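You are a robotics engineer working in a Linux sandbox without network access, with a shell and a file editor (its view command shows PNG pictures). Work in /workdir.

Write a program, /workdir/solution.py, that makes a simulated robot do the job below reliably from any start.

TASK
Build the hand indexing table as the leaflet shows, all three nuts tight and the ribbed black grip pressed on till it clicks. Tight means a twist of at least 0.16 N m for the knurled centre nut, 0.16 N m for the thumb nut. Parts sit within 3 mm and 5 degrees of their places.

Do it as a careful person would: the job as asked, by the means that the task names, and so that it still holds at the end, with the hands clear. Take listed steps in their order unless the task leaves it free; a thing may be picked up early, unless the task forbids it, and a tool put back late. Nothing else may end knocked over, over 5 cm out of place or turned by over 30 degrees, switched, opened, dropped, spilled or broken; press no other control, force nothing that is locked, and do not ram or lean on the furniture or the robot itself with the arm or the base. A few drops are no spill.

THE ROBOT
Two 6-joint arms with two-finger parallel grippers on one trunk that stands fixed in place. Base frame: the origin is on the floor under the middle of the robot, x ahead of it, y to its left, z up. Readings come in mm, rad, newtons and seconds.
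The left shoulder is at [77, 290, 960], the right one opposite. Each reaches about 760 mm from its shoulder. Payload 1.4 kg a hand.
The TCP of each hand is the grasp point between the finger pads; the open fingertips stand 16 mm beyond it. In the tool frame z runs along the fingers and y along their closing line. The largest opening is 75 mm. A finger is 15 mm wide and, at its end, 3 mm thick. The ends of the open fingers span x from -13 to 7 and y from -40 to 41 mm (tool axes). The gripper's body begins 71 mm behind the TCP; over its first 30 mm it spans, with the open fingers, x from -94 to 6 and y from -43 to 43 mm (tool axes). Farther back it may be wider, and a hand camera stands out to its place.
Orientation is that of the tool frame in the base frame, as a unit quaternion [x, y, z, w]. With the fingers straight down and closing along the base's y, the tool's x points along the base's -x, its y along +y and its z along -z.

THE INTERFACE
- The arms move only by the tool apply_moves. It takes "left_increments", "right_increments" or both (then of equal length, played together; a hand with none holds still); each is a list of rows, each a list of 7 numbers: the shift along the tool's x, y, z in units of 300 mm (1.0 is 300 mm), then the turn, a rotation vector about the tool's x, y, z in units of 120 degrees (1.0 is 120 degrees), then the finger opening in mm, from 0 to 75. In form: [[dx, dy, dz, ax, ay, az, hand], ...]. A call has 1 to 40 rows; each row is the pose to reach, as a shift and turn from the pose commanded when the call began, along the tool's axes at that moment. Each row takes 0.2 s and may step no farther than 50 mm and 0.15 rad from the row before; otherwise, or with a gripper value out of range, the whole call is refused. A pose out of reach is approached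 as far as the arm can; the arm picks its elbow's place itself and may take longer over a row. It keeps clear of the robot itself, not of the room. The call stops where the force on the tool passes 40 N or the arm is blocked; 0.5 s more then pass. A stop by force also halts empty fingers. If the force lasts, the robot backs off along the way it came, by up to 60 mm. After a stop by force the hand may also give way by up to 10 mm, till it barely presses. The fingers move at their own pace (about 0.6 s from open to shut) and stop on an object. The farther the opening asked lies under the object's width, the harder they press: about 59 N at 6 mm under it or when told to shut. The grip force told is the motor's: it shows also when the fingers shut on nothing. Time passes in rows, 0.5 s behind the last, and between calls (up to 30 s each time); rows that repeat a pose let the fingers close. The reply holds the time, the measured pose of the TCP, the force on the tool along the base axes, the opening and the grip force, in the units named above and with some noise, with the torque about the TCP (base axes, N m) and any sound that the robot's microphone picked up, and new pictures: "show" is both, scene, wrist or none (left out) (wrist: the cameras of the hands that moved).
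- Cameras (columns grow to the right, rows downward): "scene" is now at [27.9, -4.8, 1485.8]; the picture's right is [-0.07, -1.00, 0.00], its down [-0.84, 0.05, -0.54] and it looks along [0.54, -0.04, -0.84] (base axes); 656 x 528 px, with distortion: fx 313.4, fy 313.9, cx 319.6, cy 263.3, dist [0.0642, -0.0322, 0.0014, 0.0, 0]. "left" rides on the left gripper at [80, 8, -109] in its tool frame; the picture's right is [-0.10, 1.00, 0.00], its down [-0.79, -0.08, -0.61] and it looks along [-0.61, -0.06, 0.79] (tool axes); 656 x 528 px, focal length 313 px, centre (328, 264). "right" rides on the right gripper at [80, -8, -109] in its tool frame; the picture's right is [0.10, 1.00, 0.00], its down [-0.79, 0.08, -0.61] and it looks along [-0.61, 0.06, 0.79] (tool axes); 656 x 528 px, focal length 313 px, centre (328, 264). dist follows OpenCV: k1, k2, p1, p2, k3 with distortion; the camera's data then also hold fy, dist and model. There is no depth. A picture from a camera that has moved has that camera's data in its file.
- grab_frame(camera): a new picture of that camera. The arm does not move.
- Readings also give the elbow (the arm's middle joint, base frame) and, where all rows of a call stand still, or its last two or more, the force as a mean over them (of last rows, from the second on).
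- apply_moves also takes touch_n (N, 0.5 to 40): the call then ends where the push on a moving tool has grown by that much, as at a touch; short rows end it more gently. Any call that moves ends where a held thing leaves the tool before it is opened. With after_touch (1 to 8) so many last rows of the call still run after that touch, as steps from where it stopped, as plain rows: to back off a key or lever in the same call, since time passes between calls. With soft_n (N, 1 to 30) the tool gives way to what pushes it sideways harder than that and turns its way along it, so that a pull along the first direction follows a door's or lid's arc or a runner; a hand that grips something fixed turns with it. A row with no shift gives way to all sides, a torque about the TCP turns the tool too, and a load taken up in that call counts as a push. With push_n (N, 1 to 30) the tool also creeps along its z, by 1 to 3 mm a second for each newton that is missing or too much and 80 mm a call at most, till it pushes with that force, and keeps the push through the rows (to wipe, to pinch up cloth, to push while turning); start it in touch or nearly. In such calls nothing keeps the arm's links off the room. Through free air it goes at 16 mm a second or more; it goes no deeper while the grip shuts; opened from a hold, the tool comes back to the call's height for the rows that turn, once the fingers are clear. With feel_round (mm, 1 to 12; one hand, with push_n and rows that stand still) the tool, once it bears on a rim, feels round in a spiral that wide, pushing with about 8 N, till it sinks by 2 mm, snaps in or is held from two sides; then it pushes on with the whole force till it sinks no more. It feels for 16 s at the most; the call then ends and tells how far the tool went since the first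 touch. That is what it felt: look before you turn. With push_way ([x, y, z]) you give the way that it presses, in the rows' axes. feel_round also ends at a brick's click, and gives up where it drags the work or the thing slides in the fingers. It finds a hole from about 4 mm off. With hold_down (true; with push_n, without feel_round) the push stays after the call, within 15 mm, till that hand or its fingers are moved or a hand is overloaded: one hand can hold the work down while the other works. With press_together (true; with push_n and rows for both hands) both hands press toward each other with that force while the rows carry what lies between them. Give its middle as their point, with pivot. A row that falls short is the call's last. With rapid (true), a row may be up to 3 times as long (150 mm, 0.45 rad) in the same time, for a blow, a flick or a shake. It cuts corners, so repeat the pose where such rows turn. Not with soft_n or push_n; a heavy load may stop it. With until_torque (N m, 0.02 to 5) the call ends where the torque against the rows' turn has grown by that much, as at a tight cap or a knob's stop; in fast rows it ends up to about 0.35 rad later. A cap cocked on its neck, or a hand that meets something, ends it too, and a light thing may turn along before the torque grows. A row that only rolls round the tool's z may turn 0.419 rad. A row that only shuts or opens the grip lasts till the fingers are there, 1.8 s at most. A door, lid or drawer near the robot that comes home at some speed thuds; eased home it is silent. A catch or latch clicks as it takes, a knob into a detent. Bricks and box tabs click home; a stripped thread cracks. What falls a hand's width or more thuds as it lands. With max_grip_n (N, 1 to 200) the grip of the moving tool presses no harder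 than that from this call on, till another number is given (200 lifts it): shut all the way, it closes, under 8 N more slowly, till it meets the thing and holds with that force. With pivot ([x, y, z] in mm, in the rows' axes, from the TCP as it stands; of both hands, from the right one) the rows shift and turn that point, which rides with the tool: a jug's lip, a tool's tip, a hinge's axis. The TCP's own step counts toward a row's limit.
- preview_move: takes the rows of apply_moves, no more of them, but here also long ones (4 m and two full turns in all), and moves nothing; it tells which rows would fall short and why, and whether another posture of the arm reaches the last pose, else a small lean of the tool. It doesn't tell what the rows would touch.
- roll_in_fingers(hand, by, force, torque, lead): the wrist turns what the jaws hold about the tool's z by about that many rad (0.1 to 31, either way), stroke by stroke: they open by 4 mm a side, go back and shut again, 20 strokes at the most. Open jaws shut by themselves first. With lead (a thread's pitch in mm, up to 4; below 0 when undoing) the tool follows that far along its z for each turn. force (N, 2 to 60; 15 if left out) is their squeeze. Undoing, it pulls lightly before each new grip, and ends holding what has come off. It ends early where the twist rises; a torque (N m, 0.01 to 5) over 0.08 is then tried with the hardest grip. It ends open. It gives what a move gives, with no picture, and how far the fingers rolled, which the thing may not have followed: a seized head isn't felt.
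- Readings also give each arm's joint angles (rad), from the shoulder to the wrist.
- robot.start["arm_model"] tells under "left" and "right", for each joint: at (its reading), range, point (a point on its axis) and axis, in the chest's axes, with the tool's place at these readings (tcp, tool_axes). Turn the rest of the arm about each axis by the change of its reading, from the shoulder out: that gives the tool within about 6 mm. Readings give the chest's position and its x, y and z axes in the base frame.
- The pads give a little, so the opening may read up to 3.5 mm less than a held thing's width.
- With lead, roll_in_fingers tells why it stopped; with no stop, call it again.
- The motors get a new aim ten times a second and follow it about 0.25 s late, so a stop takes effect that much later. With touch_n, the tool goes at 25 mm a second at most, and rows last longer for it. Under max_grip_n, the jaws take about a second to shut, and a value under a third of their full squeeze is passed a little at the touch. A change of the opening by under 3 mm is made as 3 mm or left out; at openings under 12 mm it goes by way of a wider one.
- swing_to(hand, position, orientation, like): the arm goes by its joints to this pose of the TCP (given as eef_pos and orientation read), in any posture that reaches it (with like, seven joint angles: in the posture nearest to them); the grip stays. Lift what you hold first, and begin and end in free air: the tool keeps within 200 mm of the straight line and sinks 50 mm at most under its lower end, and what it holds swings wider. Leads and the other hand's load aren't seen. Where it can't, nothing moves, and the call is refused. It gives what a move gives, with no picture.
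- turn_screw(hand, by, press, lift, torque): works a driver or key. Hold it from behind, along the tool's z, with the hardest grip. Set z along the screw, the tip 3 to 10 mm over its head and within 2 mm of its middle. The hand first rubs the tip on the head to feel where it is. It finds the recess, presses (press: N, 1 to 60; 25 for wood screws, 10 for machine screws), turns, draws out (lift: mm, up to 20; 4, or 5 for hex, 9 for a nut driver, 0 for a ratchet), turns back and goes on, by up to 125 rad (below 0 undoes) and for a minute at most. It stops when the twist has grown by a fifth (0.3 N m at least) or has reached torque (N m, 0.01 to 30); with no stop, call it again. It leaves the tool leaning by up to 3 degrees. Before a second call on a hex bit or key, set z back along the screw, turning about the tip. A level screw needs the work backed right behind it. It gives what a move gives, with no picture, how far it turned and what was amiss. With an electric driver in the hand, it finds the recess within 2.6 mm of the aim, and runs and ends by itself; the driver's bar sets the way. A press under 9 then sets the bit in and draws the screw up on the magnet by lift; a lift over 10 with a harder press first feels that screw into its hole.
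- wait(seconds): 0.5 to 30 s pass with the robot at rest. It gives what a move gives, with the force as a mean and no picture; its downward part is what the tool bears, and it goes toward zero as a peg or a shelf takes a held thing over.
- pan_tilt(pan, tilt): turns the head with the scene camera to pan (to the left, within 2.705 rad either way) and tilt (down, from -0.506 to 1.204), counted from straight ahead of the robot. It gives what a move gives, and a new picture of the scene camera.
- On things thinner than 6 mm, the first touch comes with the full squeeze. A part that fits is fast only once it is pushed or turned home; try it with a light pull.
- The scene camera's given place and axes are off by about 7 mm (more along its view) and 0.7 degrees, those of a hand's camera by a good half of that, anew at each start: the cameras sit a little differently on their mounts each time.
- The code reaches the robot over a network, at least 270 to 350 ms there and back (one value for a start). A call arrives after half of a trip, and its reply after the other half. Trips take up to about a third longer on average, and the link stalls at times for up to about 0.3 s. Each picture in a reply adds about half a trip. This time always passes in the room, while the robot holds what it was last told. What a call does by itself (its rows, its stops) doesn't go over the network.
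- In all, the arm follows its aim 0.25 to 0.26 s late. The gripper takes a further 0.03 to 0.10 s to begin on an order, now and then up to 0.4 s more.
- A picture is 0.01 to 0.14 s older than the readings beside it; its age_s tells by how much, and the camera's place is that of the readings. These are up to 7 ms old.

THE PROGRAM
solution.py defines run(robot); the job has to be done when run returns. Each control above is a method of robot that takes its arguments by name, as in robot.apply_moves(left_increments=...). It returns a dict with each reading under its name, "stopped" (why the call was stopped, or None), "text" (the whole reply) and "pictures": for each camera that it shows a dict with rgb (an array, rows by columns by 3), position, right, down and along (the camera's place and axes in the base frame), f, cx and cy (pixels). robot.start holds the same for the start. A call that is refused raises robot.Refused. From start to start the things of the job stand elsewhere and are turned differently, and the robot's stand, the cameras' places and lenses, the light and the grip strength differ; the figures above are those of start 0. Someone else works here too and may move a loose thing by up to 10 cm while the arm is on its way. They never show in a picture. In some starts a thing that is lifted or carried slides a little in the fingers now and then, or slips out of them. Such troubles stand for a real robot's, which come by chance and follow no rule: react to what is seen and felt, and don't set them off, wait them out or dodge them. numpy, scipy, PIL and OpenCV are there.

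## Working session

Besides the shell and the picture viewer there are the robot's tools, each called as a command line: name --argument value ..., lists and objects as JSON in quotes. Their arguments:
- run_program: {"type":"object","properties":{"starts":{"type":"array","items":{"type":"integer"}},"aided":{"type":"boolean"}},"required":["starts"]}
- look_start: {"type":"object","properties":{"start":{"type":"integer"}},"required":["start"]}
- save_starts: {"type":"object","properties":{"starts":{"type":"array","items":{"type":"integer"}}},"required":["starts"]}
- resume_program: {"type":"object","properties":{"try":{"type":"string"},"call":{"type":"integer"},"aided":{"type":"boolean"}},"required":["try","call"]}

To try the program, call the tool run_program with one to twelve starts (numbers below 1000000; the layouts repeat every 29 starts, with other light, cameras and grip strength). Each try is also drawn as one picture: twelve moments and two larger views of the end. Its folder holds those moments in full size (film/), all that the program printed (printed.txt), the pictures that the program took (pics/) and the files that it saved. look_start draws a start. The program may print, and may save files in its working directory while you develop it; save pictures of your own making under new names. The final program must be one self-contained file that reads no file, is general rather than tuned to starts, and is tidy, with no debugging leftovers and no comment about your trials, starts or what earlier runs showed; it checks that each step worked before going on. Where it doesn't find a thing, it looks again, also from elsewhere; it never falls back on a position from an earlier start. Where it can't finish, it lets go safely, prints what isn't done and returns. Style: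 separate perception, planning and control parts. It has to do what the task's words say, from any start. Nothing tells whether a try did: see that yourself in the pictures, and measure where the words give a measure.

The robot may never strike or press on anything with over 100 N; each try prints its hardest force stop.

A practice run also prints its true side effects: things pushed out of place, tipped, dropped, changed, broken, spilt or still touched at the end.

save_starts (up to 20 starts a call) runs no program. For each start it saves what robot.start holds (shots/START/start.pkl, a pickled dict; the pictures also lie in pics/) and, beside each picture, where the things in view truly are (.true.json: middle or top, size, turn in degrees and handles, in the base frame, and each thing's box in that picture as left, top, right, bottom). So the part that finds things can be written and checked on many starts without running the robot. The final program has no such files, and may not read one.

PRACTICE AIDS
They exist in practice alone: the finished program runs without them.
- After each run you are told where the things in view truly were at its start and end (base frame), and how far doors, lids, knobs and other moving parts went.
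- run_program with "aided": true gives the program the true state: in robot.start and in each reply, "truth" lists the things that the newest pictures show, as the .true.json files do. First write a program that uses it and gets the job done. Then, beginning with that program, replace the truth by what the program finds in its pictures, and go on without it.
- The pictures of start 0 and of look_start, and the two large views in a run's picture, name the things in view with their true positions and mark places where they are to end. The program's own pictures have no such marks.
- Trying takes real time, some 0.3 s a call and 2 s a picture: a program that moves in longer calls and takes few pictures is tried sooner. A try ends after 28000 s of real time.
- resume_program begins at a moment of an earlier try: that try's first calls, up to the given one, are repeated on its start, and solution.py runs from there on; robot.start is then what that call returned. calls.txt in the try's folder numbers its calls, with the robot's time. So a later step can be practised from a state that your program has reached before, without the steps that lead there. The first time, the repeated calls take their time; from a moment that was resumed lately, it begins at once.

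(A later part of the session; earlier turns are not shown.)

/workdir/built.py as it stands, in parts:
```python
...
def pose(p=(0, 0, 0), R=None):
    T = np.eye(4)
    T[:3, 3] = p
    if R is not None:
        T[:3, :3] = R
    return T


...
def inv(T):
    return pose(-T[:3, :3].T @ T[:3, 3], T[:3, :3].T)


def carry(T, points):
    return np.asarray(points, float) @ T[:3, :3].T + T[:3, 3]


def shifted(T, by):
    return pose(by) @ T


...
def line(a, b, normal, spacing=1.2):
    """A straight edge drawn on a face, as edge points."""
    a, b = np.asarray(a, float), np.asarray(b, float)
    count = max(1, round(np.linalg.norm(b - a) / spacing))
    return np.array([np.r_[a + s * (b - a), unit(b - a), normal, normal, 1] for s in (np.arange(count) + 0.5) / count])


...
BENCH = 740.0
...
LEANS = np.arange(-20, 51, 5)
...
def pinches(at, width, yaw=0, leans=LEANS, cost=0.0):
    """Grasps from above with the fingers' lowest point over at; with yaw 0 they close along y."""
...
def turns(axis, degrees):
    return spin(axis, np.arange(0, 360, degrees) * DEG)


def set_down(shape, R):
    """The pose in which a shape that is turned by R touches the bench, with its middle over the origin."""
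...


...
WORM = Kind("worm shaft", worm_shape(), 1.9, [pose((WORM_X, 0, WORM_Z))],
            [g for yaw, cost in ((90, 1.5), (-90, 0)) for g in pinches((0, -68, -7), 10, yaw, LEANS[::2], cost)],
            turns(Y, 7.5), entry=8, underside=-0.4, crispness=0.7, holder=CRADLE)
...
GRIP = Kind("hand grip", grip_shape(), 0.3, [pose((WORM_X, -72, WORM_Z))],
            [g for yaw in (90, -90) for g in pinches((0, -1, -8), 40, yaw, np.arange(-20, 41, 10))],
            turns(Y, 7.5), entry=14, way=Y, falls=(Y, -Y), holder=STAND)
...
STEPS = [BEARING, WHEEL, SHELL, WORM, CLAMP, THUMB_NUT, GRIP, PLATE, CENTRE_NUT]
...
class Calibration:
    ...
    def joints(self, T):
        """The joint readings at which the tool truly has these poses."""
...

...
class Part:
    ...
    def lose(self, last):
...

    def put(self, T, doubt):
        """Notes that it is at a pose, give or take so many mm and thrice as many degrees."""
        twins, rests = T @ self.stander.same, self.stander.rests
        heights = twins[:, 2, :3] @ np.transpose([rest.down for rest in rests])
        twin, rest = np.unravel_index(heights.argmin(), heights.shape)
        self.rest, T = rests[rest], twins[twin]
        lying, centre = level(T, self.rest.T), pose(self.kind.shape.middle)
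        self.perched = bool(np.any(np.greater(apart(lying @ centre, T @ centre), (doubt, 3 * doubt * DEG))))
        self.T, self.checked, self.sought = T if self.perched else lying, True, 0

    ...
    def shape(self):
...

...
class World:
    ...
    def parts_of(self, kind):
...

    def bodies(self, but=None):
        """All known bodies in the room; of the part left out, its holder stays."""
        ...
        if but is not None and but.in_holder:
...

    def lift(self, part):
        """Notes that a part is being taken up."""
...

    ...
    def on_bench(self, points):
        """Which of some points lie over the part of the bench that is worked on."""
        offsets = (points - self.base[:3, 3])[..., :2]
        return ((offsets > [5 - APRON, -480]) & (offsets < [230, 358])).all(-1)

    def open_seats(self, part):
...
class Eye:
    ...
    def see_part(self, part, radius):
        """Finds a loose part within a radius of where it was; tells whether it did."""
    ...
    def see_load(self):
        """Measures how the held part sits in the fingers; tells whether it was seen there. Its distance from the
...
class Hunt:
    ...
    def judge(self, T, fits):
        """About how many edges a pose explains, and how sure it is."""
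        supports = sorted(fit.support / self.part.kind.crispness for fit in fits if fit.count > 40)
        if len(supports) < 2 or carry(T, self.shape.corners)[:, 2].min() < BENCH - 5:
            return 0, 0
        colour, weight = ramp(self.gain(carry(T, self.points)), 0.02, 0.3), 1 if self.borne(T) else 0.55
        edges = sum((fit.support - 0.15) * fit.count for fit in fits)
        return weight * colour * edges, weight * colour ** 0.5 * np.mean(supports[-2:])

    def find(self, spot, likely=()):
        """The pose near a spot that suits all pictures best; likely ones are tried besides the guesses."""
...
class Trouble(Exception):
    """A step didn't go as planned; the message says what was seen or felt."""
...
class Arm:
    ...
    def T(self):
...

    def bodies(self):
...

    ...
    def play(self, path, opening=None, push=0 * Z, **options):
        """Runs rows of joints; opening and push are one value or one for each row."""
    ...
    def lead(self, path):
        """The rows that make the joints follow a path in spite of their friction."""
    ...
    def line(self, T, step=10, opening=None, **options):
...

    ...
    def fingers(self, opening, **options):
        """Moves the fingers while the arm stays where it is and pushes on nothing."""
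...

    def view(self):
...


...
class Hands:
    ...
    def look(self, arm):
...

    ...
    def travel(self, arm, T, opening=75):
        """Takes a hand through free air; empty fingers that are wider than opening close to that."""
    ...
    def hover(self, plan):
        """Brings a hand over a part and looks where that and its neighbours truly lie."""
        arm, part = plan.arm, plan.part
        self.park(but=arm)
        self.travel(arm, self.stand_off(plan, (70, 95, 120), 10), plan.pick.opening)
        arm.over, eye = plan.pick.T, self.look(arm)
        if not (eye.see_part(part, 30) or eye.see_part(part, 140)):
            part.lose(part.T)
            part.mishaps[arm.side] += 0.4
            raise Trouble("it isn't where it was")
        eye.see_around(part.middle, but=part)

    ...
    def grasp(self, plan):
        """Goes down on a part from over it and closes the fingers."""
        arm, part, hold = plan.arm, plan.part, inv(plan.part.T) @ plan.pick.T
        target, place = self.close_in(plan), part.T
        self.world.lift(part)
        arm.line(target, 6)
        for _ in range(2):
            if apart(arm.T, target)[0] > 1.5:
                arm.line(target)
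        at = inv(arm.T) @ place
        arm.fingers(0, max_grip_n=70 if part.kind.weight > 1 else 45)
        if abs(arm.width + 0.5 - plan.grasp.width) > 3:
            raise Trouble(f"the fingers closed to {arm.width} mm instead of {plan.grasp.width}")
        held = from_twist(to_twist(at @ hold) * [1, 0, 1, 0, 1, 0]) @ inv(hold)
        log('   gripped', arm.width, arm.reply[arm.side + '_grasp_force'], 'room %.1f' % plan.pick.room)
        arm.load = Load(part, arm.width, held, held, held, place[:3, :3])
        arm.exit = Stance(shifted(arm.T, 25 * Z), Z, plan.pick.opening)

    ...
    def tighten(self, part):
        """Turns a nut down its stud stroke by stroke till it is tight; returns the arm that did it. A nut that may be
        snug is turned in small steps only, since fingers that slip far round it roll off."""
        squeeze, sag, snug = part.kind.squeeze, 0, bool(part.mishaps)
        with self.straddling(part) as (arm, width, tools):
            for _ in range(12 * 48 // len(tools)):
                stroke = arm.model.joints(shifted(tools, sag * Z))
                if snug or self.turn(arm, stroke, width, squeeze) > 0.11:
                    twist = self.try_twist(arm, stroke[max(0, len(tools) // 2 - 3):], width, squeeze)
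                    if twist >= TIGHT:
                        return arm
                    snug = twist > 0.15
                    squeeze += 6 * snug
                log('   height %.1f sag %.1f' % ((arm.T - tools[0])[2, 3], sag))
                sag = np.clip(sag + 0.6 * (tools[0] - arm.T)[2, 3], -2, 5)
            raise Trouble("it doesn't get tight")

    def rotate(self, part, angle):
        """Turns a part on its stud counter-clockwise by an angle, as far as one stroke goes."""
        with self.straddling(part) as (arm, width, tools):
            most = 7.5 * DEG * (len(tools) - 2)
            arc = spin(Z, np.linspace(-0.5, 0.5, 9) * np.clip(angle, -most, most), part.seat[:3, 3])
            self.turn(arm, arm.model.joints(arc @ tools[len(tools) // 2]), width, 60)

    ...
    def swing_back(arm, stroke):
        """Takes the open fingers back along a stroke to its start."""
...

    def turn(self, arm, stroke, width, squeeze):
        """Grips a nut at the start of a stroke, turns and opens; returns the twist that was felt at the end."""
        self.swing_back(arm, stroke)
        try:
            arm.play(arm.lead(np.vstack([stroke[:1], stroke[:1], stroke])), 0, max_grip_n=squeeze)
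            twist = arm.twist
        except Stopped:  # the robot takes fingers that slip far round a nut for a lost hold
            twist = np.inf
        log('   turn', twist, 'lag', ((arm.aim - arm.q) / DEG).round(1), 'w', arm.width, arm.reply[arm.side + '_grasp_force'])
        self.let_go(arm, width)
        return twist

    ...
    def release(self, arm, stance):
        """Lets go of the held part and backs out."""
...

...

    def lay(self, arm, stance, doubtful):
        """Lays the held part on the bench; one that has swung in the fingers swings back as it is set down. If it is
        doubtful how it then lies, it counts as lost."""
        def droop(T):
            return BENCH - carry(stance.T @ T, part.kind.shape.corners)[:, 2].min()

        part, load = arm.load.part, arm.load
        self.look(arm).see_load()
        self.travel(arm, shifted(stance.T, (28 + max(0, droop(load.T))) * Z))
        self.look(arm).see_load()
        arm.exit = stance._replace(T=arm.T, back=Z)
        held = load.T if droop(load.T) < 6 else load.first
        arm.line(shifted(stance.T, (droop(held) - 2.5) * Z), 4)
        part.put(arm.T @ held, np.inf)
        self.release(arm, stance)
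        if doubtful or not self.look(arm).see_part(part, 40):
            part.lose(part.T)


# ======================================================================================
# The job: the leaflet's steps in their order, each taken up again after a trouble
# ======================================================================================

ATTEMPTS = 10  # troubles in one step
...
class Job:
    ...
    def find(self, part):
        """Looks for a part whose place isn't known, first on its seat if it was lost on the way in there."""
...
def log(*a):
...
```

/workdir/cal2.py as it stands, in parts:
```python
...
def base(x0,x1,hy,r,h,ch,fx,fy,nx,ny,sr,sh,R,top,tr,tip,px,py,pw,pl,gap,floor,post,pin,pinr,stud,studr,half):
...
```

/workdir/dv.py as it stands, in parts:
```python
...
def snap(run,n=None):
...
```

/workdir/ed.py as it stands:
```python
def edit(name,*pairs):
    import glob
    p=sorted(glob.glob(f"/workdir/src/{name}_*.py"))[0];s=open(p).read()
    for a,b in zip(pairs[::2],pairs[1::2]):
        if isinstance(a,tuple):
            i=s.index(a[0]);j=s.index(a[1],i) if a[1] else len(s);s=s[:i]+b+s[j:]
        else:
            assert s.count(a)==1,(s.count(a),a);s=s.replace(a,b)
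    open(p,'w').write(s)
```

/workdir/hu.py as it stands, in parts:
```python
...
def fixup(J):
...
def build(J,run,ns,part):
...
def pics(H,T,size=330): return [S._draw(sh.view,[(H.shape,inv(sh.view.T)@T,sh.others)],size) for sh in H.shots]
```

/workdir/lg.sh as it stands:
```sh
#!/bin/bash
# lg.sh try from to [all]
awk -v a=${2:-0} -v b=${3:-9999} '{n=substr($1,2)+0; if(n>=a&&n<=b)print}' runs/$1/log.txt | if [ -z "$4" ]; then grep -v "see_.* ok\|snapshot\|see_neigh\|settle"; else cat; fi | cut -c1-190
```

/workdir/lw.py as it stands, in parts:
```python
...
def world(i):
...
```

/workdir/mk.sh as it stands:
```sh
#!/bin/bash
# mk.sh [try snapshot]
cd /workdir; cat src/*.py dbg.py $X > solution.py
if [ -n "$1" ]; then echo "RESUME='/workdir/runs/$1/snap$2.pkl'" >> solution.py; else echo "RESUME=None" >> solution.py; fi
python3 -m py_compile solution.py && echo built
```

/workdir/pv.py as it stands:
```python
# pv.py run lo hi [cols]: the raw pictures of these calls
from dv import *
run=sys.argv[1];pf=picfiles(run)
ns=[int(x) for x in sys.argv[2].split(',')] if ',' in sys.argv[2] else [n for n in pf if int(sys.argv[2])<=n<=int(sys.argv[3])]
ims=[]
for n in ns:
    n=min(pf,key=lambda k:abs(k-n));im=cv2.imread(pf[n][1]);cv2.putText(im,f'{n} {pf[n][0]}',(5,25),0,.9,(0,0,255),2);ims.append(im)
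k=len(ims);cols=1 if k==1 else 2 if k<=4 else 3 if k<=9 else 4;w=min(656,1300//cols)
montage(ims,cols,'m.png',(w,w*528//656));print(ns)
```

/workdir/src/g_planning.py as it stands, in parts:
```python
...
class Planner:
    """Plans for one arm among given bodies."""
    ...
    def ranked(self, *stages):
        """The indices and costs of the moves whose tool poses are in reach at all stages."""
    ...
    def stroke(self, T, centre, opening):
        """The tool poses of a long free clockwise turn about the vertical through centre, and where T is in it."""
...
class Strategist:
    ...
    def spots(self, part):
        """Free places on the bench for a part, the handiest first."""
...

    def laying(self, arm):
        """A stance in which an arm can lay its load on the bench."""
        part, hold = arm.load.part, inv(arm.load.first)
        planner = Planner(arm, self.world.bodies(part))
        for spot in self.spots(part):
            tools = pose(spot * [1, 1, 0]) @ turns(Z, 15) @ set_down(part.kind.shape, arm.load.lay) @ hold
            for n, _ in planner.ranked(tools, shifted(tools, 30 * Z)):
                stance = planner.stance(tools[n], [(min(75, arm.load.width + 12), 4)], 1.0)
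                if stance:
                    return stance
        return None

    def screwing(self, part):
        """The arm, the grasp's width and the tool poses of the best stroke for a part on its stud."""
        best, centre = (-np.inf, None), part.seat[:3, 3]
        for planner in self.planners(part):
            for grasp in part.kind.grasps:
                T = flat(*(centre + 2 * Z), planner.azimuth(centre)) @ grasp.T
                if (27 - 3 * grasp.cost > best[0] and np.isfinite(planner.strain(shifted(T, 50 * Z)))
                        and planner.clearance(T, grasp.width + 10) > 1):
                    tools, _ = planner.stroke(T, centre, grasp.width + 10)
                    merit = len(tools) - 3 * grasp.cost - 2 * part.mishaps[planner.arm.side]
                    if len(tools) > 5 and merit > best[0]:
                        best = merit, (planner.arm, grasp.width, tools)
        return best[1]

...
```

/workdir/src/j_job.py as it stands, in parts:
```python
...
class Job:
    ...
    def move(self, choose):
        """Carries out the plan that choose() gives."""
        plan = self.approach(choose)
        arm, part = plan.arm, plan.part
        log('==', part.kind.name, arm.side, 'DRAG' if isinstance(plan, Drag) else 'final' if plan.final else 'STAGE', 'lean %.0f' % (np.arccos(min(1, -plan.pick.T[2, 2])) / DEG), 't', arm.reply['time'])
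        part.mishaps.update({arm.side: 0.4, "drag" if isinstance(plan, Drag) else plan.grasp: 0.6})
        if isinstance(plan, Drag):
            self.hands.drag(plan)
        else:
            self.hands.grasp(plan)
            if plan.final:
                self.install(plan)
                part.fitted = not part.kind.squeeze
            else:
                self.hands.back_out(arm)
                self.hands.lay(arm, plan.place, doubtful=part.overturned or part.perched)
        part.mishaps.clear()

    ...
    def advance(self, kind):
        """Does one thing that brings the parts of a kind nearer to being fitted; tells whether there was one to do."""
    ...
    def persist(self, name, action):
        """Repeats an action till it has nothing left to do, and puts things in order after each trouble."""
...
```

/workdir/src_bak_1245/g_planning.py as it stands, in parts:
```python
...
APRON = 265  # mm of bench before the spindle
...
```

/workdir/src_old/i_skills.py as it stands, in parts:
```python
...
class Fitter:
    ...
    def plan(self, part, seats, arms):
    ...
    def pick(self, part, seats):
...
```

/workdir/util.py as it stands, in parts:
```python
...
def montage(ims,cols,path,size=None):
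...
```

```bash
cd /workdir && export OMP_NUM_THREADS=1 OPENBLAS_NUM_THREADS=1 && sed -n 1,96p src/c_vision.py && cat > t40.py <<'EOF'
from hu import *
run='037_start133';J=fixup(snap(run,404));part=J.world.parts_of(GRIP)[0]
H=build(J,run,[406,408,410],part)
ims=[]
for sh in H.shots:
    ims+=[sh.view.rgb[:,:,::-1].astype(np.uint8),cv2.cvtColor(np.clip(128+128*sh.maps[...,0],0,255).astype(np.uint8),8),cv2.cvtColor((np.isfinite(sh.depth)*255).astype(np.uint8),8)]
montage(ims,3,'m.png',(400,322))
EOF
python3 t40.py
```

```text
# ======================================================================================
# Perception I: one picture. Colours tell roughly where a thing is, edges tell exactly.
# A "body" is a pair of a shape and its pose; here poses are in the camera's frame.
# ======================================================================================

COLOURS = ["bench", "light", "steel", "grey", "dark", "red", "brass", "orange"]
Fit = namedtuple("Fit", "T cov support count")


def ramp(value, low, high):
    return np.clip((value - low) / (high - low), 0, 1)


def root(cov):
    values, vectors = np.linalg.eigh(cov)
    return vectors * np.sqrt(np.maximum(values, 1e-12))


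class View:
    """A picture without distortion; T is the pose of its camera."""

    def __init__(self, picture):
        self.rgb, self.f = picture["rgb"], picture["f"]
        self.centre = np.array([picture["cx"], picture["cy"]]) - 0.5
        if picture.get("dist") is not None:
            given, ideal = (np.array([[self.f, 0, self.centre[0]], [0, fy, self.centre[1]], [0, 0, 1]])
                            for fy in (picture.get("fy", self.f), self.f))
            self.rgb = cv2.undistort(self.rgb, given, np.asarray(picture["dist"], float), None, ideal)
        axes = np.c_[picture["right"], picture["down"], picture["along"]]
        self.T = pose(picture["position"], Rotation.from_matrix(axes).as_matrix())
        self.size = np.array(self.rgb.shape[1::-1])
        self.image = cv2.GaussianBlur(np.sqrt(self.rgb.astype(np.float32) / 255 + 0.02), (0, 0), 0.6)

    def project(self, points):
        return points[..., :2] / np.maximum(points[..., 2:], 1) * self.f + self.centre

    def rays(self, pixels):
        return np.concatenate([(pixels - self.centre) / self.f, np.ones(pixels.shape[:-1] + (1,))], -1)

    def shows(self, pixels, border=3):
        return ((pixels > border) & (pixels < self.size - 1 - border)).all(-1)

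    @staticmethod
    def sample(image, pixels):
        pixels = pixels.astype(np.float32)
        return cv2.remap(image, pixels[..., 0], pixels[..., 1], cv2.INTER_LINEAR, borderMode=cv2.BORDER_REPLICATE)

    @cached_property
    def colours(self):
        """How well each pixel suits each of COLOURS, judged against the green bench near it."""
        r, g, b = cv2.split(np.log(cv2.GaussianBlur(self.rgb.astype(np.float32), (0, 0), 0.6) + 8))
        tones = np.dstack([r - g, b - g, g])
        blown = ramp(np.minimum(r, g), np.log(240), np.log(255))
        lit = (g > min(np.log(50), np.median(g))) & (blown == 0)
        green = lit & (r - g < np.percentile((r - g)[lit], 2) + 0.09)
        sums = cv2.GaussianBlur(np.dstack([tones, np.ones_like(g)]) * green[..., None], (0, 0), 25)
        bench = (sums[..., :3] + 0.02 * np.median(tones[green], axis=0)) / (sums[..., 3:] + 0.02)
        redness, blueness, brightness = cv2.split((tones - bench).astype(np.float32))
        red = ramp(redness + 0.6 * blueness, 0.33, 0.48)
        warm = ramp(-blueness, 0.1, 0.25) * (1 - red)
        orange = ramp(redness - 0.75 + 0.58 * np.exp(1.4 * blueness), -0.04, 0.04)
        clipped = ramp(r, np.log(240), np.log(255))
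        black = ramp(-brightness, 0.55, 0.85) * (1 - red)
        ungreen = np.maximum(ramp(redness, 0.06, 0.15), blown)
        neutral = ungreen * (1 - warm) * (1 - red)
        light = neutral * ramp(brightness, -0.3, -0.05)
        dark = np.maximum(neutral * (0.45 + 0.55 * ramp(-brightness, 0.1, 0.35)), black)  # black may glare grey
        glint = neutral * ramp(brightness, 0.15, 0.4)
        other = np.maximum.reduce([ungreen, warm, black])
        return np.dstack([1 - other, light, np.maximum(light, 0.4 * other * (1 - warm) * (1 - red)),
                          neutral * (0.5 + 0.5 * ramp(blueness, 0.08, 0.18)), dark, red,
                          np.maximum(warm * (1 - 0.5 * orange), 0.5 * glint),
                          np.maximum(warm * (0.5 + 0.5 * np.maximum(orange, 0.8 * clipped)), 0.5 * glint)])

    @cached_property
    def edge_directions(self):
        """The picture's gradient directions, as doubled angles so that both polarities count."""
        image = cv2.GaussianBlur(self.image, (0, 0), 1.0)
        gx, gy = cv2.Sobel(image, -1, 1, 0) / 8, cv2.Sobel(image, -1, 0, 1) / 8
        xx, xy, yy = (gx * gx).sum(2), (gx * gy).sum(2), (gy * gy).sum(2)
        return cv2.GaussianBlur(np.dstack([xx - yy, 2 * xy]) / (xx + yy + 0.02 ** 2)[..., None], (0, 0), 1.2)

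    def cover(self, bodies, grow=2):
        """The pixels that the bodies take up."""
        mask = np.zeros(self.rgb.shape[:2], np.uint8)
        for shape, T in bodies:
            for solid in shape.solids:
                points = carry(T, solid.corners)
                if points[:, 2].max() > 20:
                    points[:, 2] = np.maximum(points[:, 2], 5)
                    cv2.fillConvexPoly(mask, cv2.convexHull(self.project(points).round().astype(np.int32)), 1)
        return cv2.dilate(mask, np.ones((2 * grow + 1,) * 2, np.uint8)) > 0

    def backdrop(self, bodies):
```

View /workdir/m.png

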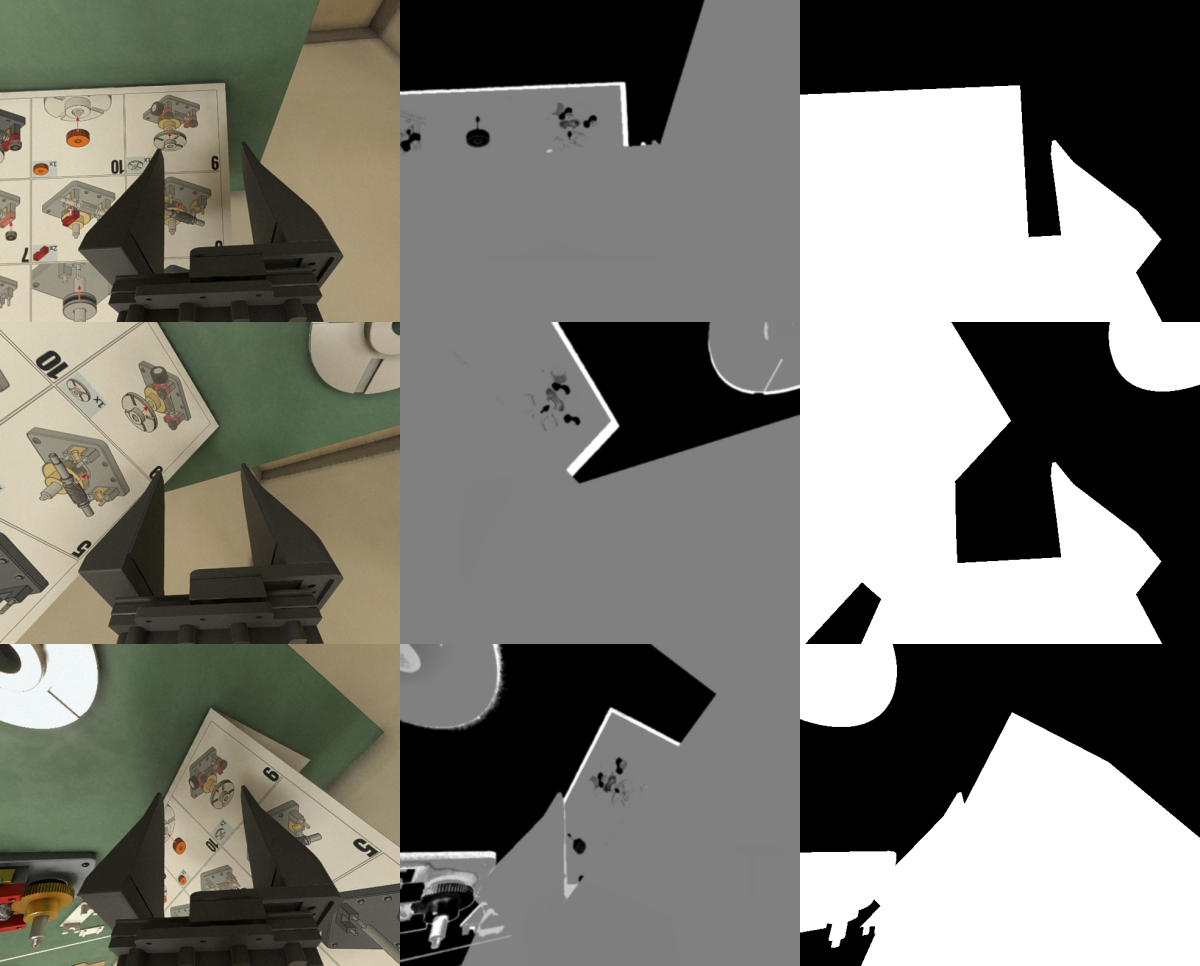

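```bash
cd /workdir && cp -r src src_bak_1740 && sed -n 1,110p src/a_geometry.py
```

```text
from collections import Counter, namedtuple
from contextlib import contextmanager, suppress
from copy import copy
from dataclasses import dataclass, field
from functools import cached_property, lru_cache
from itertools import compress, islice

import cv2
import numpy as np
from scipy.spatial import ConvexHull
from scipy.spatial.transform import Rotation

DEG = np.pi / 180
X, Y, Z = np.eye(3)


# ======================================================================================
# Geometry: poses are 4 x 4 matrices in mm; a twist is [shift, rotation vector]
# ======================================================================================

def unit(v):
    return v / np.maximum(np.linalg.norm(v, axis=-1, keepdims=True), 1e-12)


def rot(vector):
    vector = np.asarray(vector, float)
    return Rotation.from_rotvec(vector.reshape(-1, 3)).as_matrix().reshape(vector.shape + (3,))


def rotvec(R):
    return Rotation.from_matrix(R).as_rotvec()


def pose(p=(0, 0, 0), R=None):
    T = np.eye(4)
    T[:3, 3] = p
    if R is not None:
        T[:3, :3] = R
    return T


def flat(x, y, z, yaw=0.0):
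    return pose((x, y, z), rot(Z * yaw))


def inv(T):
    return pose(-T[:3, :3].T @ T[:3, 3], T[:3, :3].T)


def carry(T, points):
    return np.asarray(points, float) @ T[:3, :3].T + T[:3, 3]


def shifted(T, by):
    return pose(by) @ T


def from_twist(twist):
    return pose(twist[:3], rot(twist[3:]))


def to_twist(T):
    return np.r_[T[:3, 3], rotvec(T[:3, :3])]


def heading(T):
    return np.arctan2(T[1, 0], T[0, 0])


def wrap(angle, period=2 * np.pi):
    return (angle + period / 2) % period - period / 2


def spin(axis, angle, point=(0, 0, 0)):
    """The motion that turns about an axis through a point; angle may be an array."""
    R = rot(np.multiply.outer(angle, axis))
    T = np.tile(np.eye(4), R.shape[:-2] + (1, 1))
    T[..., :3, :3], T[..., :3, 3] = R, point - R @ np.asarray(point, float)
    return T


def angle_about(axis, a, b):
    """The turn about an axis that brings direction a nearest to b; all may be arrays."""
    return np.arctan2((axis * np.cross(a, b)).sum(-1), (a * b).sum(-1) - (axis * a).sum(-1) * (axis * b).sum(-1))


def apart(A, B):
    """The distance and the angle between two poses."""
    twist = to_twist(inv(A) @ B)
    return np.linalg.norm(twist[:3]), np.linalg.norm(twist[3:])


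class Solid:
    """A convex body given by its corners, with its faces and points along its edges."""

    def __init__(self, corners, colour, sharp=25 * DEG, spacing=1.2):
        self.corners, self.colour = np.asarray(corners, float), colour
        hull = ConvexHull(self.corners)
        self.planes = np.unique(hull.equations.round(5), axis=0)
        rows = []
        for face, (triangle, neighbours) in enumerate(zip(hull.simplices, hull.neighbors)):
            for k, other in enumerate(neighbours):
                n1, n2 = hull.equations[face, :3], hull.equations[other, :3]
                if other < face or n1 @ n2 > 0.99999:
                    continue
                a, b = self.corners[np.delete(triangle, k)]
                count = max(1, round(np.linalg.norm(b - a) / spacing))
                for s in (np.arange(count) + 0.5) / count:
                    rows.append(np.r_[a + s * (b - a), unit(b - a), n1, n2, n1 @ n2 < np.cos(sharp)])
        self.edges = np.array(rows)
```

```bash
cd /workdir && python3 - <<'EOF'
from ed import edit
edit('a','from itertools import compress, islice','from itertools import compress, islice, product')
edit('d','''            [g for yaw, cost in ((90, 1.5), (-90, 0)) for g in pinches((0, -68, -7), 10, yaw, LEANS[::2], cost)],''',
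'''            [g for yaw, cost in ((90, 1.5), (-90, 0)) for g in pinches((0, -68.6, -7), 10, yaw, LEANS[::2], cost)],''')
edit('f','''        """Which of some points lie over the part of the bench that is worked on."""
        offsets = (points - self.base[:3, 3])[..., :2]
        return ((offsets > [5 - APRON, -480]) & (offsets < [230, 358])).all(-1)
''','''        """Which of some points lie over the part of the bench that is worked on, and not behind the leaflet."""
        offsets, behind = (points - self.base[:3, 3])[..., :2], carry(inv(self.leaflet), points)
        return (((offsets > [5 - APRON, -480]) & (offsets < [230, 358])).all(-1)
                & ((behind[..., 0] < 0) | (np.abs(behind[..., 1]) > 215)))
''',
'''    def put(self, T, doubt):''','''    def blame(self, plan):
        """Makes a plan's arm and its way of taking this part dearer, till a move with it has worked."""
        self.mishaps.update({plan.arm.side: 0.4, getattr(plan, "grasp", "drag"): 0.6})

    def put(self, T, doubt):''')
edit('fx','''        if len(supports) < 2 or carry(T, self.shape.corners)[:, 2].min() < BENCH - 5:
            return 0, 0
''','''        sunk = carry(T, self.shape.corners)[:, 2].min() < BENCH - 5
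        if len(supports) < 2 or sunk or not self.world.on_bench(carry(T, self.shape.middle)):
            return 0, 0
''')
edit('g',('    def laying(self, arm):','    def screwing('),'''    def laying(self, arm):
        """A stance in which an arm can lay its load on the bench, or let go of it just above."""
        part, load = arm.load.part, arm.load
        planner = Planner(arm, self.world.bodies(part))
        upright = min((set_down(part.kind.shape, load.lay @ same[:3, :3]) @ inv(load.first) for same in part.kind.same),
                      key=lambda T: T[2, 2])
        for height, spot in product((0, 4, 8), self.spots(part)):
            tools = pose([*spot[:2], height]) @ turns(Z, 15) @ upright
            for n, _ in planner.ranked(tools, shifted(tools, 30 * Z)):
                stance = planner.stance(tools[n], [(min(75, load.width + 12), 4)], 1.0)
                if stance:
                    return stance
        return None

''')
edit('i','''            part.mishaps[arm.side] += 0.4
            raise Trouble("it isn't where it was")''','''            part.blame(plan)
            raise Trouble("it isn't where it was")''',
'''        at = inv(arm.T) @ place
        arm.fingers(0, max_grip_n=70 if part.kind.weight > 1 else 45)
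''','''        for _ in range(4):
            at = inv(arm.T) @ place
            arm.fingers(0, max_grip_n=70 if part.kind.weight > 1 else 45)
            if plan.grasp not in WORM.grasps or arm.width < plan.grasp.width:
                break
            log('   regrip', arm.width)
            arm.fingers(plan.pick.opening)  # their edges are on the shoulder beside its thin end, where it would swing
            arm.line(shifted(arm.T, -2 * place[:3, 1]), 1)
''',
'''                if snug or self.turn(arm, stroke, width, squeeze) > 0.11:''','''                if snug or self.turn(arm, stroke, width, max_grip_n=squeeze, until_torque=0.14) > 0.11:''',
'''arm.model.joints(arc @ tools[len(tools) // 2]), width, 60)''','''arm.model.joints(arc @ tools[len(tools) // 2]), width, max_grip_n=60)''',
'''    def turn(self, arm, stroke, width, squeeze):
        """Grips a nut at the start of a stroke, turns and opens; returns the twist that was felt at the end."""
        self.swing_back(arm, stroke)
        try:
            arm.play(arm.lead(np.vstack([stroke[:1], stroke[:1], stroke])), 0, max_grip_n=squeeze)
            twist = arm.twist
        except Stopped:  # the robot takes fingers that slip far round a nut for a lost hold
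            twist = np.inf
''','''    def turn(self, arm, stroke, width, **limits):
        """Grips a nut at the start of a stroke, turns and opens; returns the twist that was felt at the end, which is
        infinite where the stroke was cut short."""
        self.swing_back(arm, stroke)
        try:
            arm.play(arm.lead(np.vstack([stroke[:1], stroke[:1], stroke])), 0, **limits)
            twist = arm.twist
        except Stopped:
            twist = np.inf
''',
('    def lay(self, arm, stance, doubtful):',None),'''    def lay(self, arm, stance, doubtful):
        """Lays the held part on the bench; one that has swung in the fingers is set on its low end and swung back
        about that. If it is doubtful how it then lies, it counts as lost."""
        def touch_down(T):
            """The shift from the stance at which the part, held at T, has its lowest corner where that is to lie."""
            now, then = (carry(stance.T @ held, part.kind.shape.corners) for held in (T, load.first))
            lowest = now[:, 2].argmin()
            return np.r_[(then - now)[lowest, :2], max(BENCH - now[lowest, 2], -2)]

        part, load = arm.load.part, arm.load
        self.look(arm).see_load()
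        self.travel(arm, shifted(stance.T, touch_down(load.T) + 28 * Z))
        self.look(arm).see_load()
        arm.exit = stance._replace(T=arm.T, back=Z)
        if touch_down(load.T)[2] > 6:
            arm.line(shifted(stance.T, touch_down(load.T)), 4)
            load.T = load.first
        arm.line(shifted(stance.T, touch_down(load.T) - 2.5 * Z), 4)
        part.put(arm.T @ load.T, np.inf)
        self.release(arm, stance)
        if doubtful or not self.look(arm).see_part(part, 40):
            part.lose(part.T)
''')
edit('j','''        part.mishaps.update({arm.side: 0.4, "drag" if isinstance(plan, Drag) else plan.grasp: 0.6})
''','''        part.blame(plan)
''')
EOF
grep -n "grasp" src/j_job.py src/g_planning.py | grep -i "mishap\|replace"; cat > x_old.py <<'EOF'

# dev: the old worm grip, to practise with a worm that swings
WORM.grasps=[g for yaw, cost in ((90, 1.5), (-90, 0)) for g in pinches((0, -68, -7), 10.0, yaw, LEANS[::2], cost)]
_g=Hands.grasp
def _grasp(self,plan):
    keep=WORM.grasps
    if not _once: _once.append(1);WORM.grasps=[]
    try: _g(self,plan)
    finally: WORM.grasps=keep
_once=[];Hands.grasp=_grasp
STEPS_=STEPS
def _build(self):
    self.persist('worm',lambda:self.advance(WORM))
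Job.build=_build
EOF
X=x_old.py ./mk.sh 037_start135 218
```

```text
src/g_planning.py:124:            own, tools = grasp.cost + part.mishaps[self.arm.side] + part.mishaps[grasp], place @ same @ grasp.T
src/g_planning.py:150:            detours, own = self.detour(tools), part.mishaps[self.arm.side] + part.mishaps[grasp]
src/g_planning.py:426:                    merit = len(tools) - 3 * grasp.cost - 2 * part.mishaps[planner.arm.side]
built
```

resume_program --try "037_start135" --call 218

```text
start 135: the program ran to its end; ended at 932 s after 112 calls; force stops 0; side effects: none; picture: runs/038_start135/film.png
truly, at the start (base frame, mm): thrust bearing middle [422.0, 201.0, 748.0], turned 161.0 degrees; worm wheel middle [349.0, 111.0, 755.0], turned 89.0 degrees; slotted face plate middle [339.0, 324.0, 753.0], turned 27.0 degrees; worm shaft middle [580.0, -77.0, 760.0], turned 3.0 degrees; half shell middle [461.0, -355.0, 748.0], turned -36.0 degrees; saddle clamp middle [354.0, -8.0, 748.0], turned -172.0 degrees; half shell middle [357.0, -129.0, 748.0], turned 64.0 degrees; saddle clamp middle [594.0, -222.0, 748.0], turned 151.0 degrees; thumb nut middle [476.0, -58.0, 747.0], turned -72.0 degrees; thumb nut middle [283.0, -50.0, 747.0], turned -111.0 degrees; knurled centre nut middle [242.0, 171.0, 747.0], turned -134.0 degrees; ribbed hand grip middle [436.0, -234.0, 764.0], turned -123.0 degrees; knob holder middle [436.0, -235.0, 744.0], turned -123.0 degrees; sample gear middle [355.0, -438.0, 749.0], turned -90.0 degrees; worm holder middle [580.0, -67.0, 751.0], turned -89.0 degrees; hand table leaflet middle [727.0, 84.0, 873.0], turned -94.0 degrees
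truly, at the end (base frame, mm): thrust bearing middle [455.0, 23.0, 762.0], turned -19.0 degrees; worm wheel middle [455.0, 23.0, 786.0], turned -19.0 degrees; slotted face plate middle [339.0, 324.0, 753.0], turned 27.0 degrees; worm shaft middle [411.0, 13.0, 777.0], turned 180.0 degrees; half shell middle [411.0, 67.0, 769.0], turned -90.0 degrees; saddle clamp middle [345.0, -21.0, 748.0], turned -148.0 degrees; half shell middle [411.0, -21.0, 769.0], turned 90.0 degrees; saddle clamp middle [594.0, -222.0, 748.0], turned 151.0 degrees; thumb nut middle [476.0, -58.0, 747.0], turned -72.0 degrees; thumb nut middle [283.0, -51.0, 747.0], turned -106.0 degrees; knurled centre nut middle [242.0, 171.0, 747.0], turned -134.0 degrees; ribbed hand grip middle [436.0, -234.0, 764.0], turned -123.0 degrees; sample gear middle [355.0, -438.0, 749.0], turned -90.0 degrees; brown sample mailer left inner wall middle [350.0, -537.0, 741.0], turned to 0.0 degrees (shut 90.0, open 0.0); brown sample mailer left wall top middle [350.0, -570.0, 741.0], turned to 0.0 degrees (shut 90.0, open 0.0); brown sample mailer left front ear middle [264.0, -613.0, 741.0], turned to -0.0 degrees (shut 90.0, open 0.0)
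truly, parts that move: brown sample mailer left inner wall turns from 90 (shut) to 0 (open) degrees: 0 at the start, 0 to 0 on the way, 0 at the end; brown sample mailer left wall top turns from 90 (shut) to 0 (open) degrees: 0 at the start, 0 to 0 on the way, 0 at the end; brown sample mailer left outer wall turns from 90 (shut) to 0 (open) degrees: -0 at the start, -0 to -0 on the way, -0 at the end; brown sample mailer left front ear turns from 90 (shut) to 0 (open) degrees: -0 at the start, -0 to -0 on the way, -0 at the end
worm: it has slid too far in the fingers
Not fitted: saddle clamp, saddle clamp, thumb nut, thumb nut, hand grip, face plate, centre nut
```

```bash
cd /workdir; export OMP_NUM_THREADS=1 OPENBLAS_NUM_THREADS=1; ./lg.sh 038_start135 219 400 all | grep -v "see_base\|settle\|snapshot" | cut -c1-170 | head -70; python3 pv.py 038_start135 228,230,232,234,240,243
```

```text
[219]   travel right 3 off 1.9
[220] see_part right worm shaft+ ok sup [0.55 0.55] n 615 d [ 0.2  -2.7   0.99  0.05 -0.2  -0.2 ] cam moved [ 0.09  0.16 -0.23] 0.5s
[220] == worm shaft right final lean 30 t 555.6
[222] see_part right worm shaft+ ok sup [0.58 0.58] n 584 d [-0.02  2.22  0.46  0.   -0.23  0.17] cam moved [ 0.09 -0.05 -0.11] 0.4s
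[224]    gripped 10.8 57.3 room 6.0
[226] see_load right worm shaft ok sup [0.27 0.27 0.21 0.21 0.21 0.26 0.28 0.27 0.27 0.27 0.26 0.25 0.2  0.14 0.16] n 302 d [-0.79 -0.87  1.69 -2.02  0.65 -1.23] cam move
[227]   travel right 2 off 15.0
[228] see_load right worm shaft ok sup [0.15 0.17 0.4  0.35 0.2  0.17 0.15 0.14 0.15 0.15 0.2  0.15 0.16 0.15 0.1 ] n 278 d [-5.02  0.96  8.71  1.54  0.    1.78] cam move
[228]    AMEND False
[228] TROUBLE it has slid too far in the fingers
[230] see_load right worm shaft ok sup [0.4  0.41] n 281 d [-0.26 -0.83  0.5  -0.16 -0.11 -0.06] cam moved [0. 0. 0.] 0.1s
[231]   travel right 2 off 7.6
[232] see_load right worm shaft ok sup [0.46 0.46] n 283 d [ 0.26  0.48 -0.26  0.13 -0.11 -0.05] cam moved [0. 0. 0.] 0.1s
[238]   travel right 1 off 8.3
[240] see_part right hand grip+ ok sup [0.6 0.6] n 438 d [ 3.53  0.44  1.1  -0.7  -0.2  -0.7 ] cam moved [ 0.01 -0.16 -0.44] 0.4s
[241]   travel right 1 off 9.7
[242] see_part right hand grip+ ok sup [0.61 0.61] n 645 d [-0.57  1.68  0.51 -0.96 -0.12  0.57] cam moved [-0.17 -0.34 -0.4 ] 0.4s
[243]   travel right 1 off 5.4
[244] see_part right hand grip+ ok sup [0.6] n 245 d [-0.85 -3.64  2.65 -0.03 -0.12 -0.1 ] cam moved [ 0.1   0.1  -0.63] 0.3s
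[244]    spot 0.52 [ 297. -232.  751.]
[244]    hunt [ 297. -232.  751.] 37 [([118.01, 0.41], [0.28, 0.3, 0.25]), ([54.47, 0.3], [0.2, 0.22, 0.2]), ([50.38, 0.3], [0.2, 0.22, 0.2])]
[245]   travel right 1 off 7.2
[246]    spot 0.82 [523. -32. 792.]
[246]    spot 0.56 [ 274. -228.  799.]
[246]    spot 0.35 [343. 270. 798.]
[246]    spot 0.34 [ 588. -342.  773.]
[246]    spot 0.29 [ 406. -205.  792.]
[246]    spot 0.24 [ 355. -350.  754.]
[246]    spot 0.22 [625. 246. 777.]
[247]   travel right 1 off 16.1
[248] see_part right thumb nut ok sup [0.57 0.57] n 138 d [ -0.38   0.71   0.44  -0.05  -0.11 -14.31] cam moved [ 0.03 -0.01 -0.02] 0.2s
[248] see_part right worm's cradle ok sup [0.6 0.6] n 687 d [ 1.81  1.53  0.31 -0.16 -0.55 -0.96] cam moved [ 0.12 -0.02  0.01] 0.3s
[249]   travel right 1 off 3.6
[250] see_part right thumb nut ok sup [0.53 0.53] n 138 d [-0.   -0.28  1.93  0.04  0.11  3.36] cam moved [-0.02  0.01 -0.09] 0.2s
[250] see_part right worm's cradle ok sup [0.68 0.67] n 378 d [-0.05 -0.62  1.29  0.11 -0.34  0.04] cam moved [ 0.13  0.03 -0.07] 0.2s
[251]   travel right 1 off 4.7
[252] see_part right thumb nut ok sup [0.58 0.59] n 138 d [ 0.74  1.24  0.22  0.02 -0.06 -8.04] cam moved [ 0.02  0.01 -0.  ] 0.2s
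[252] see_part right worm's cradle ok sup [0.63 0.63] n 655 d [-0.99  0.5   0.82  0.1  -0.59 -0.2 ] cam moved [0.17 0.06 0.05] 0.3s
[253]   travel right 1 off 5.1
[254]    spot 0.61 [ 281. -223.  793.]
[254]    spot 0.38 [337. 262. 802.]
[254]    spot 0.36 [ 613. -355.  752.]
[254]    spot 0.34 [604. 210. 798.]
[254]    spot 0.33 [ 591. -107.  787.]
[254]    spot 0.30 [ 407. -354.  751.]
[254]    spot 0.28 [602.  74. 790.]
[254]    spot 0.25 [383. -27. 812.]
[255]   travel left 1 off 0.8
[256] see_part left face plate ok sup [0.59 0.51 0.5  0.49 0.49 0.49 0.49 0.51 0.51 0.49 0.51 0.51 0.59 0.51 0.49 0.5  0.49 0.49] n 723 d [-0.68 -1.07  1.96  0.14 -0.22 -
[257]   travel left 1 off 1.6
[258] see_part left face plate ok sup [0.55 0.47 0.47 0.45 0.44 0.45 0.45 0.47 0.47 0.44 0.47 0.55 0.55 0.47 0.46 0.45 0.44 0.45] n 731 d [ 0.07  0.07  1.91  0.36 -0.11 -
[259]   travel left 1 off 1.7
[260] see_part left face plate ok sup [0.54 0.49 0.5  0.5  0.5  0.49 0.47 0.47 0.47 0.47 0.47 0.54 0.54 0.53 0.5  0.5  0.5  0.49] n 417 d [ 1.5   6.25  1.15 -0.36 -0.4  -
[261]   travel left 1 off 2.4
[262]    spot 0.59 [ 275. -228.  795.]
[262]    spot 0.42 [ 407. -204.  793.]
[262]    spot 0.34 [549. -59. 787.]
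[262]    spot 0.31 [ 541. -333.  786.]
[262]    spot 0.25 [400.  67. 801.]
[262]    spot 0.20 [ 343. -350.  751.]
[263]   travel right 1 off 5.4
[264] see_part right hand grip+ ok sup [0.51 0.51] n 651 d [ 1.48  2.91  0.92 -1.15  0.06  0.1 ] cam moved [-0.24 -0.29 -0.43] 0.4s
[265]   travel right 1 off 3.5
[266] see_part right hand grip+ ok sup [0.54 0.54] n 573 d [-3.55  1.52  1.   -1.09 -0.14  0.14] cam moved [-0.15 -0.36 -0.5 ] 0.3s
[267]   travel right 1 off 5.3
[268] see_part right hand grip+ ok sup [0.49 0.49] n 617 d [ 3.19 -1.4   0.9  -0.36  0.03 -0.28] cam moved [-0.1  -0.11 -0.19] 0.3s
[268]    spot 0.20 [ 290. -241.  750.]
[269]   travel right 1 off 4.4
[270]   travel left 1 off 2.4
[272]   travel left 1 off 1.3
[228, 230, 232, 234, 240, 243]
```

View /workdir/m.png

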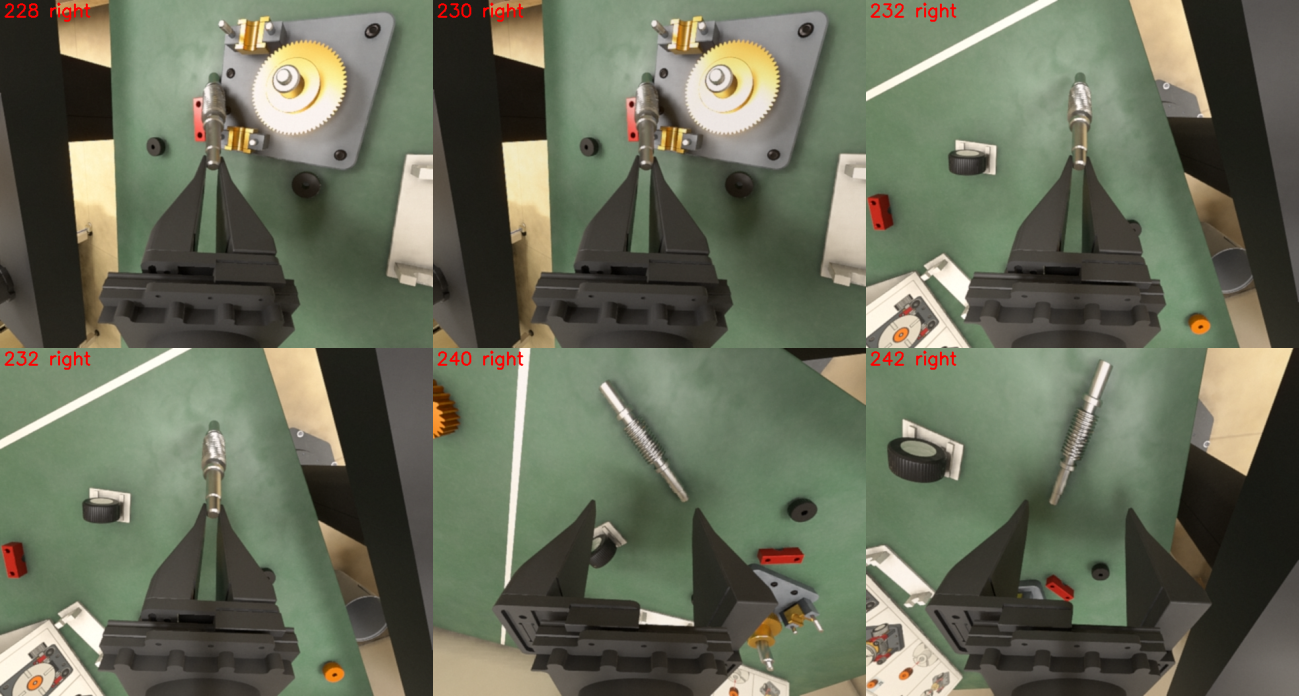

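```bash
cd /workdir && export OMP_NUM_THREADS=1 OPENBLAS_NUM_THREADS=1; ./lg.sh 038_start135 270 400 | grep -v "spot\|travel" | cut -c1-170 | head -40; cat > t40.py <<'EOF'
from hu import *
run='038_start135';J=fixup(snap('037_start135',218));part=J.world.parts_of(WORM)[0];J.world.lift(part)
H=build(J,run,[240,242,244],part)
f=H.find(np.array([297,-232,751.]));print(f.sureness,f.T.round(2))
ims=pics(H,f.T,400)
for sh in H.shots:
    ims+=[cv2.cvtColor(np.clip(128+128*sh.maps[...,0],0,255).astype(np.uint8),8)]
montage(ims,3,'m.png',(400,400))
EOF
python3 t40.py
```

```text
[298] see_base right base NO sup [0.53] n 64 d [-0.57  0.39 -0.03  0.08  0.07  0.02] cam moved [0. 0. 0.] 0.1s
[300] see_part right saddle clamp NO sup [0.58 0.48] n 81 d [-1.28  1.92 -1.22  0.02 -0.33 -1.29] cam moved [0. 0. 0.] 0.2s
[309]    FOUND worm shaft 0.41 [ 296. -232.  750.] down [-0. -0. -1.]  tilt 149
[312] == worm shaft right final lean 20 t 885.6
[317]    gripped 9.1 57.0 room 6.0
[325]    feed 0 depth 1.2 aside [-0.2 -0.2  0. ] f 0.50 off 1.1
[329]    seat worm shaft 1.085722973877854
   hunt [ 297. -232.  751.] 40 [([116.23, 0.41], [0.28, 0.3, 0.24]), ([57.71, 0.31], [0.22, 0.23, 0.21]), ([54.65, 0.3], [0.2, 0.21, 0.22])]
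0.4098379675099739 [[  -0.86   -0.49    0.16  290.97]
 [   0.48   -0.87   -0.1  -240.65]
 [   0.18   -0.01    0.98  750.73]
 [   0.      0.      0.      1.  ]]
```

View /workdir/m.png

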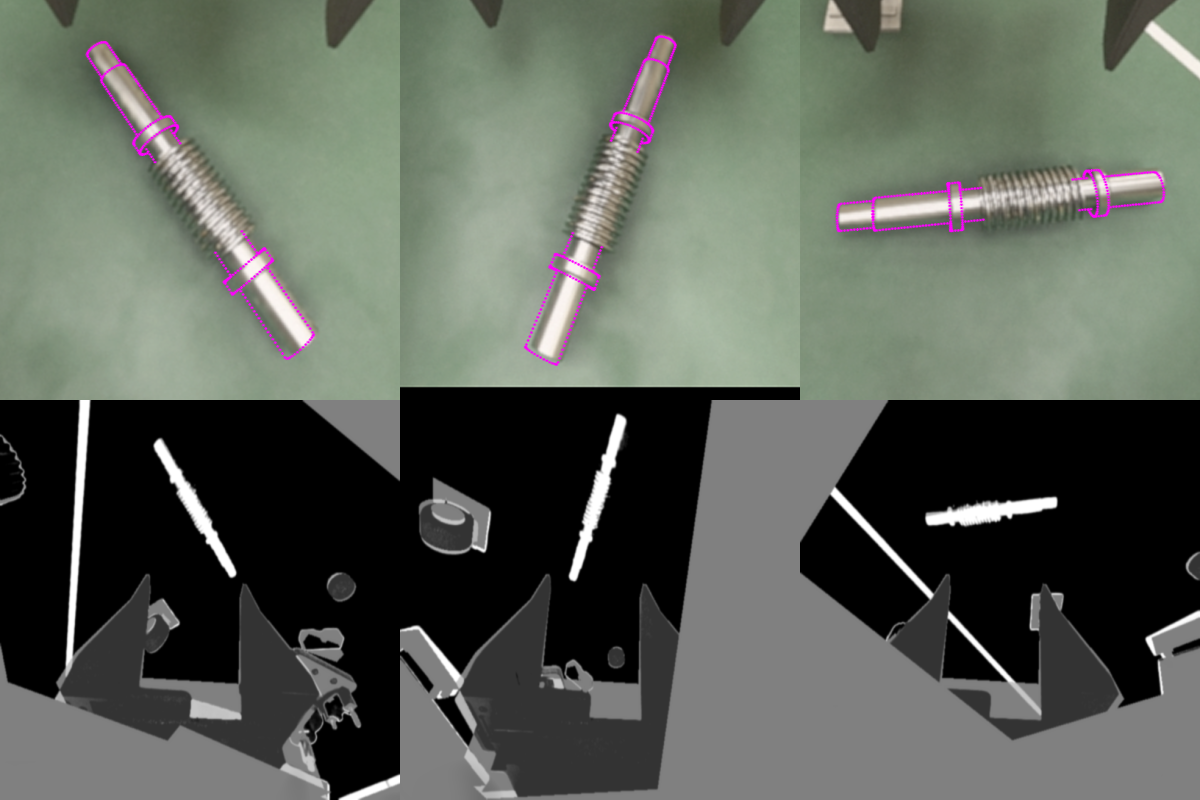

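```bash
cd /workdir && cat > x_old.py <<'EOF'

# dev: aims at the worm's shoulder, to practise the regrip
WORM.grasps=[g for yaw, cost in ((90, 1.5), (-90, 0)) for g in pinches((0, -66.5, -7), 10.0, yaw, LEANS[::2], cost)]
EOF
X=x_old.py ./mk.sh 037_start135 218
```

```text
built
```

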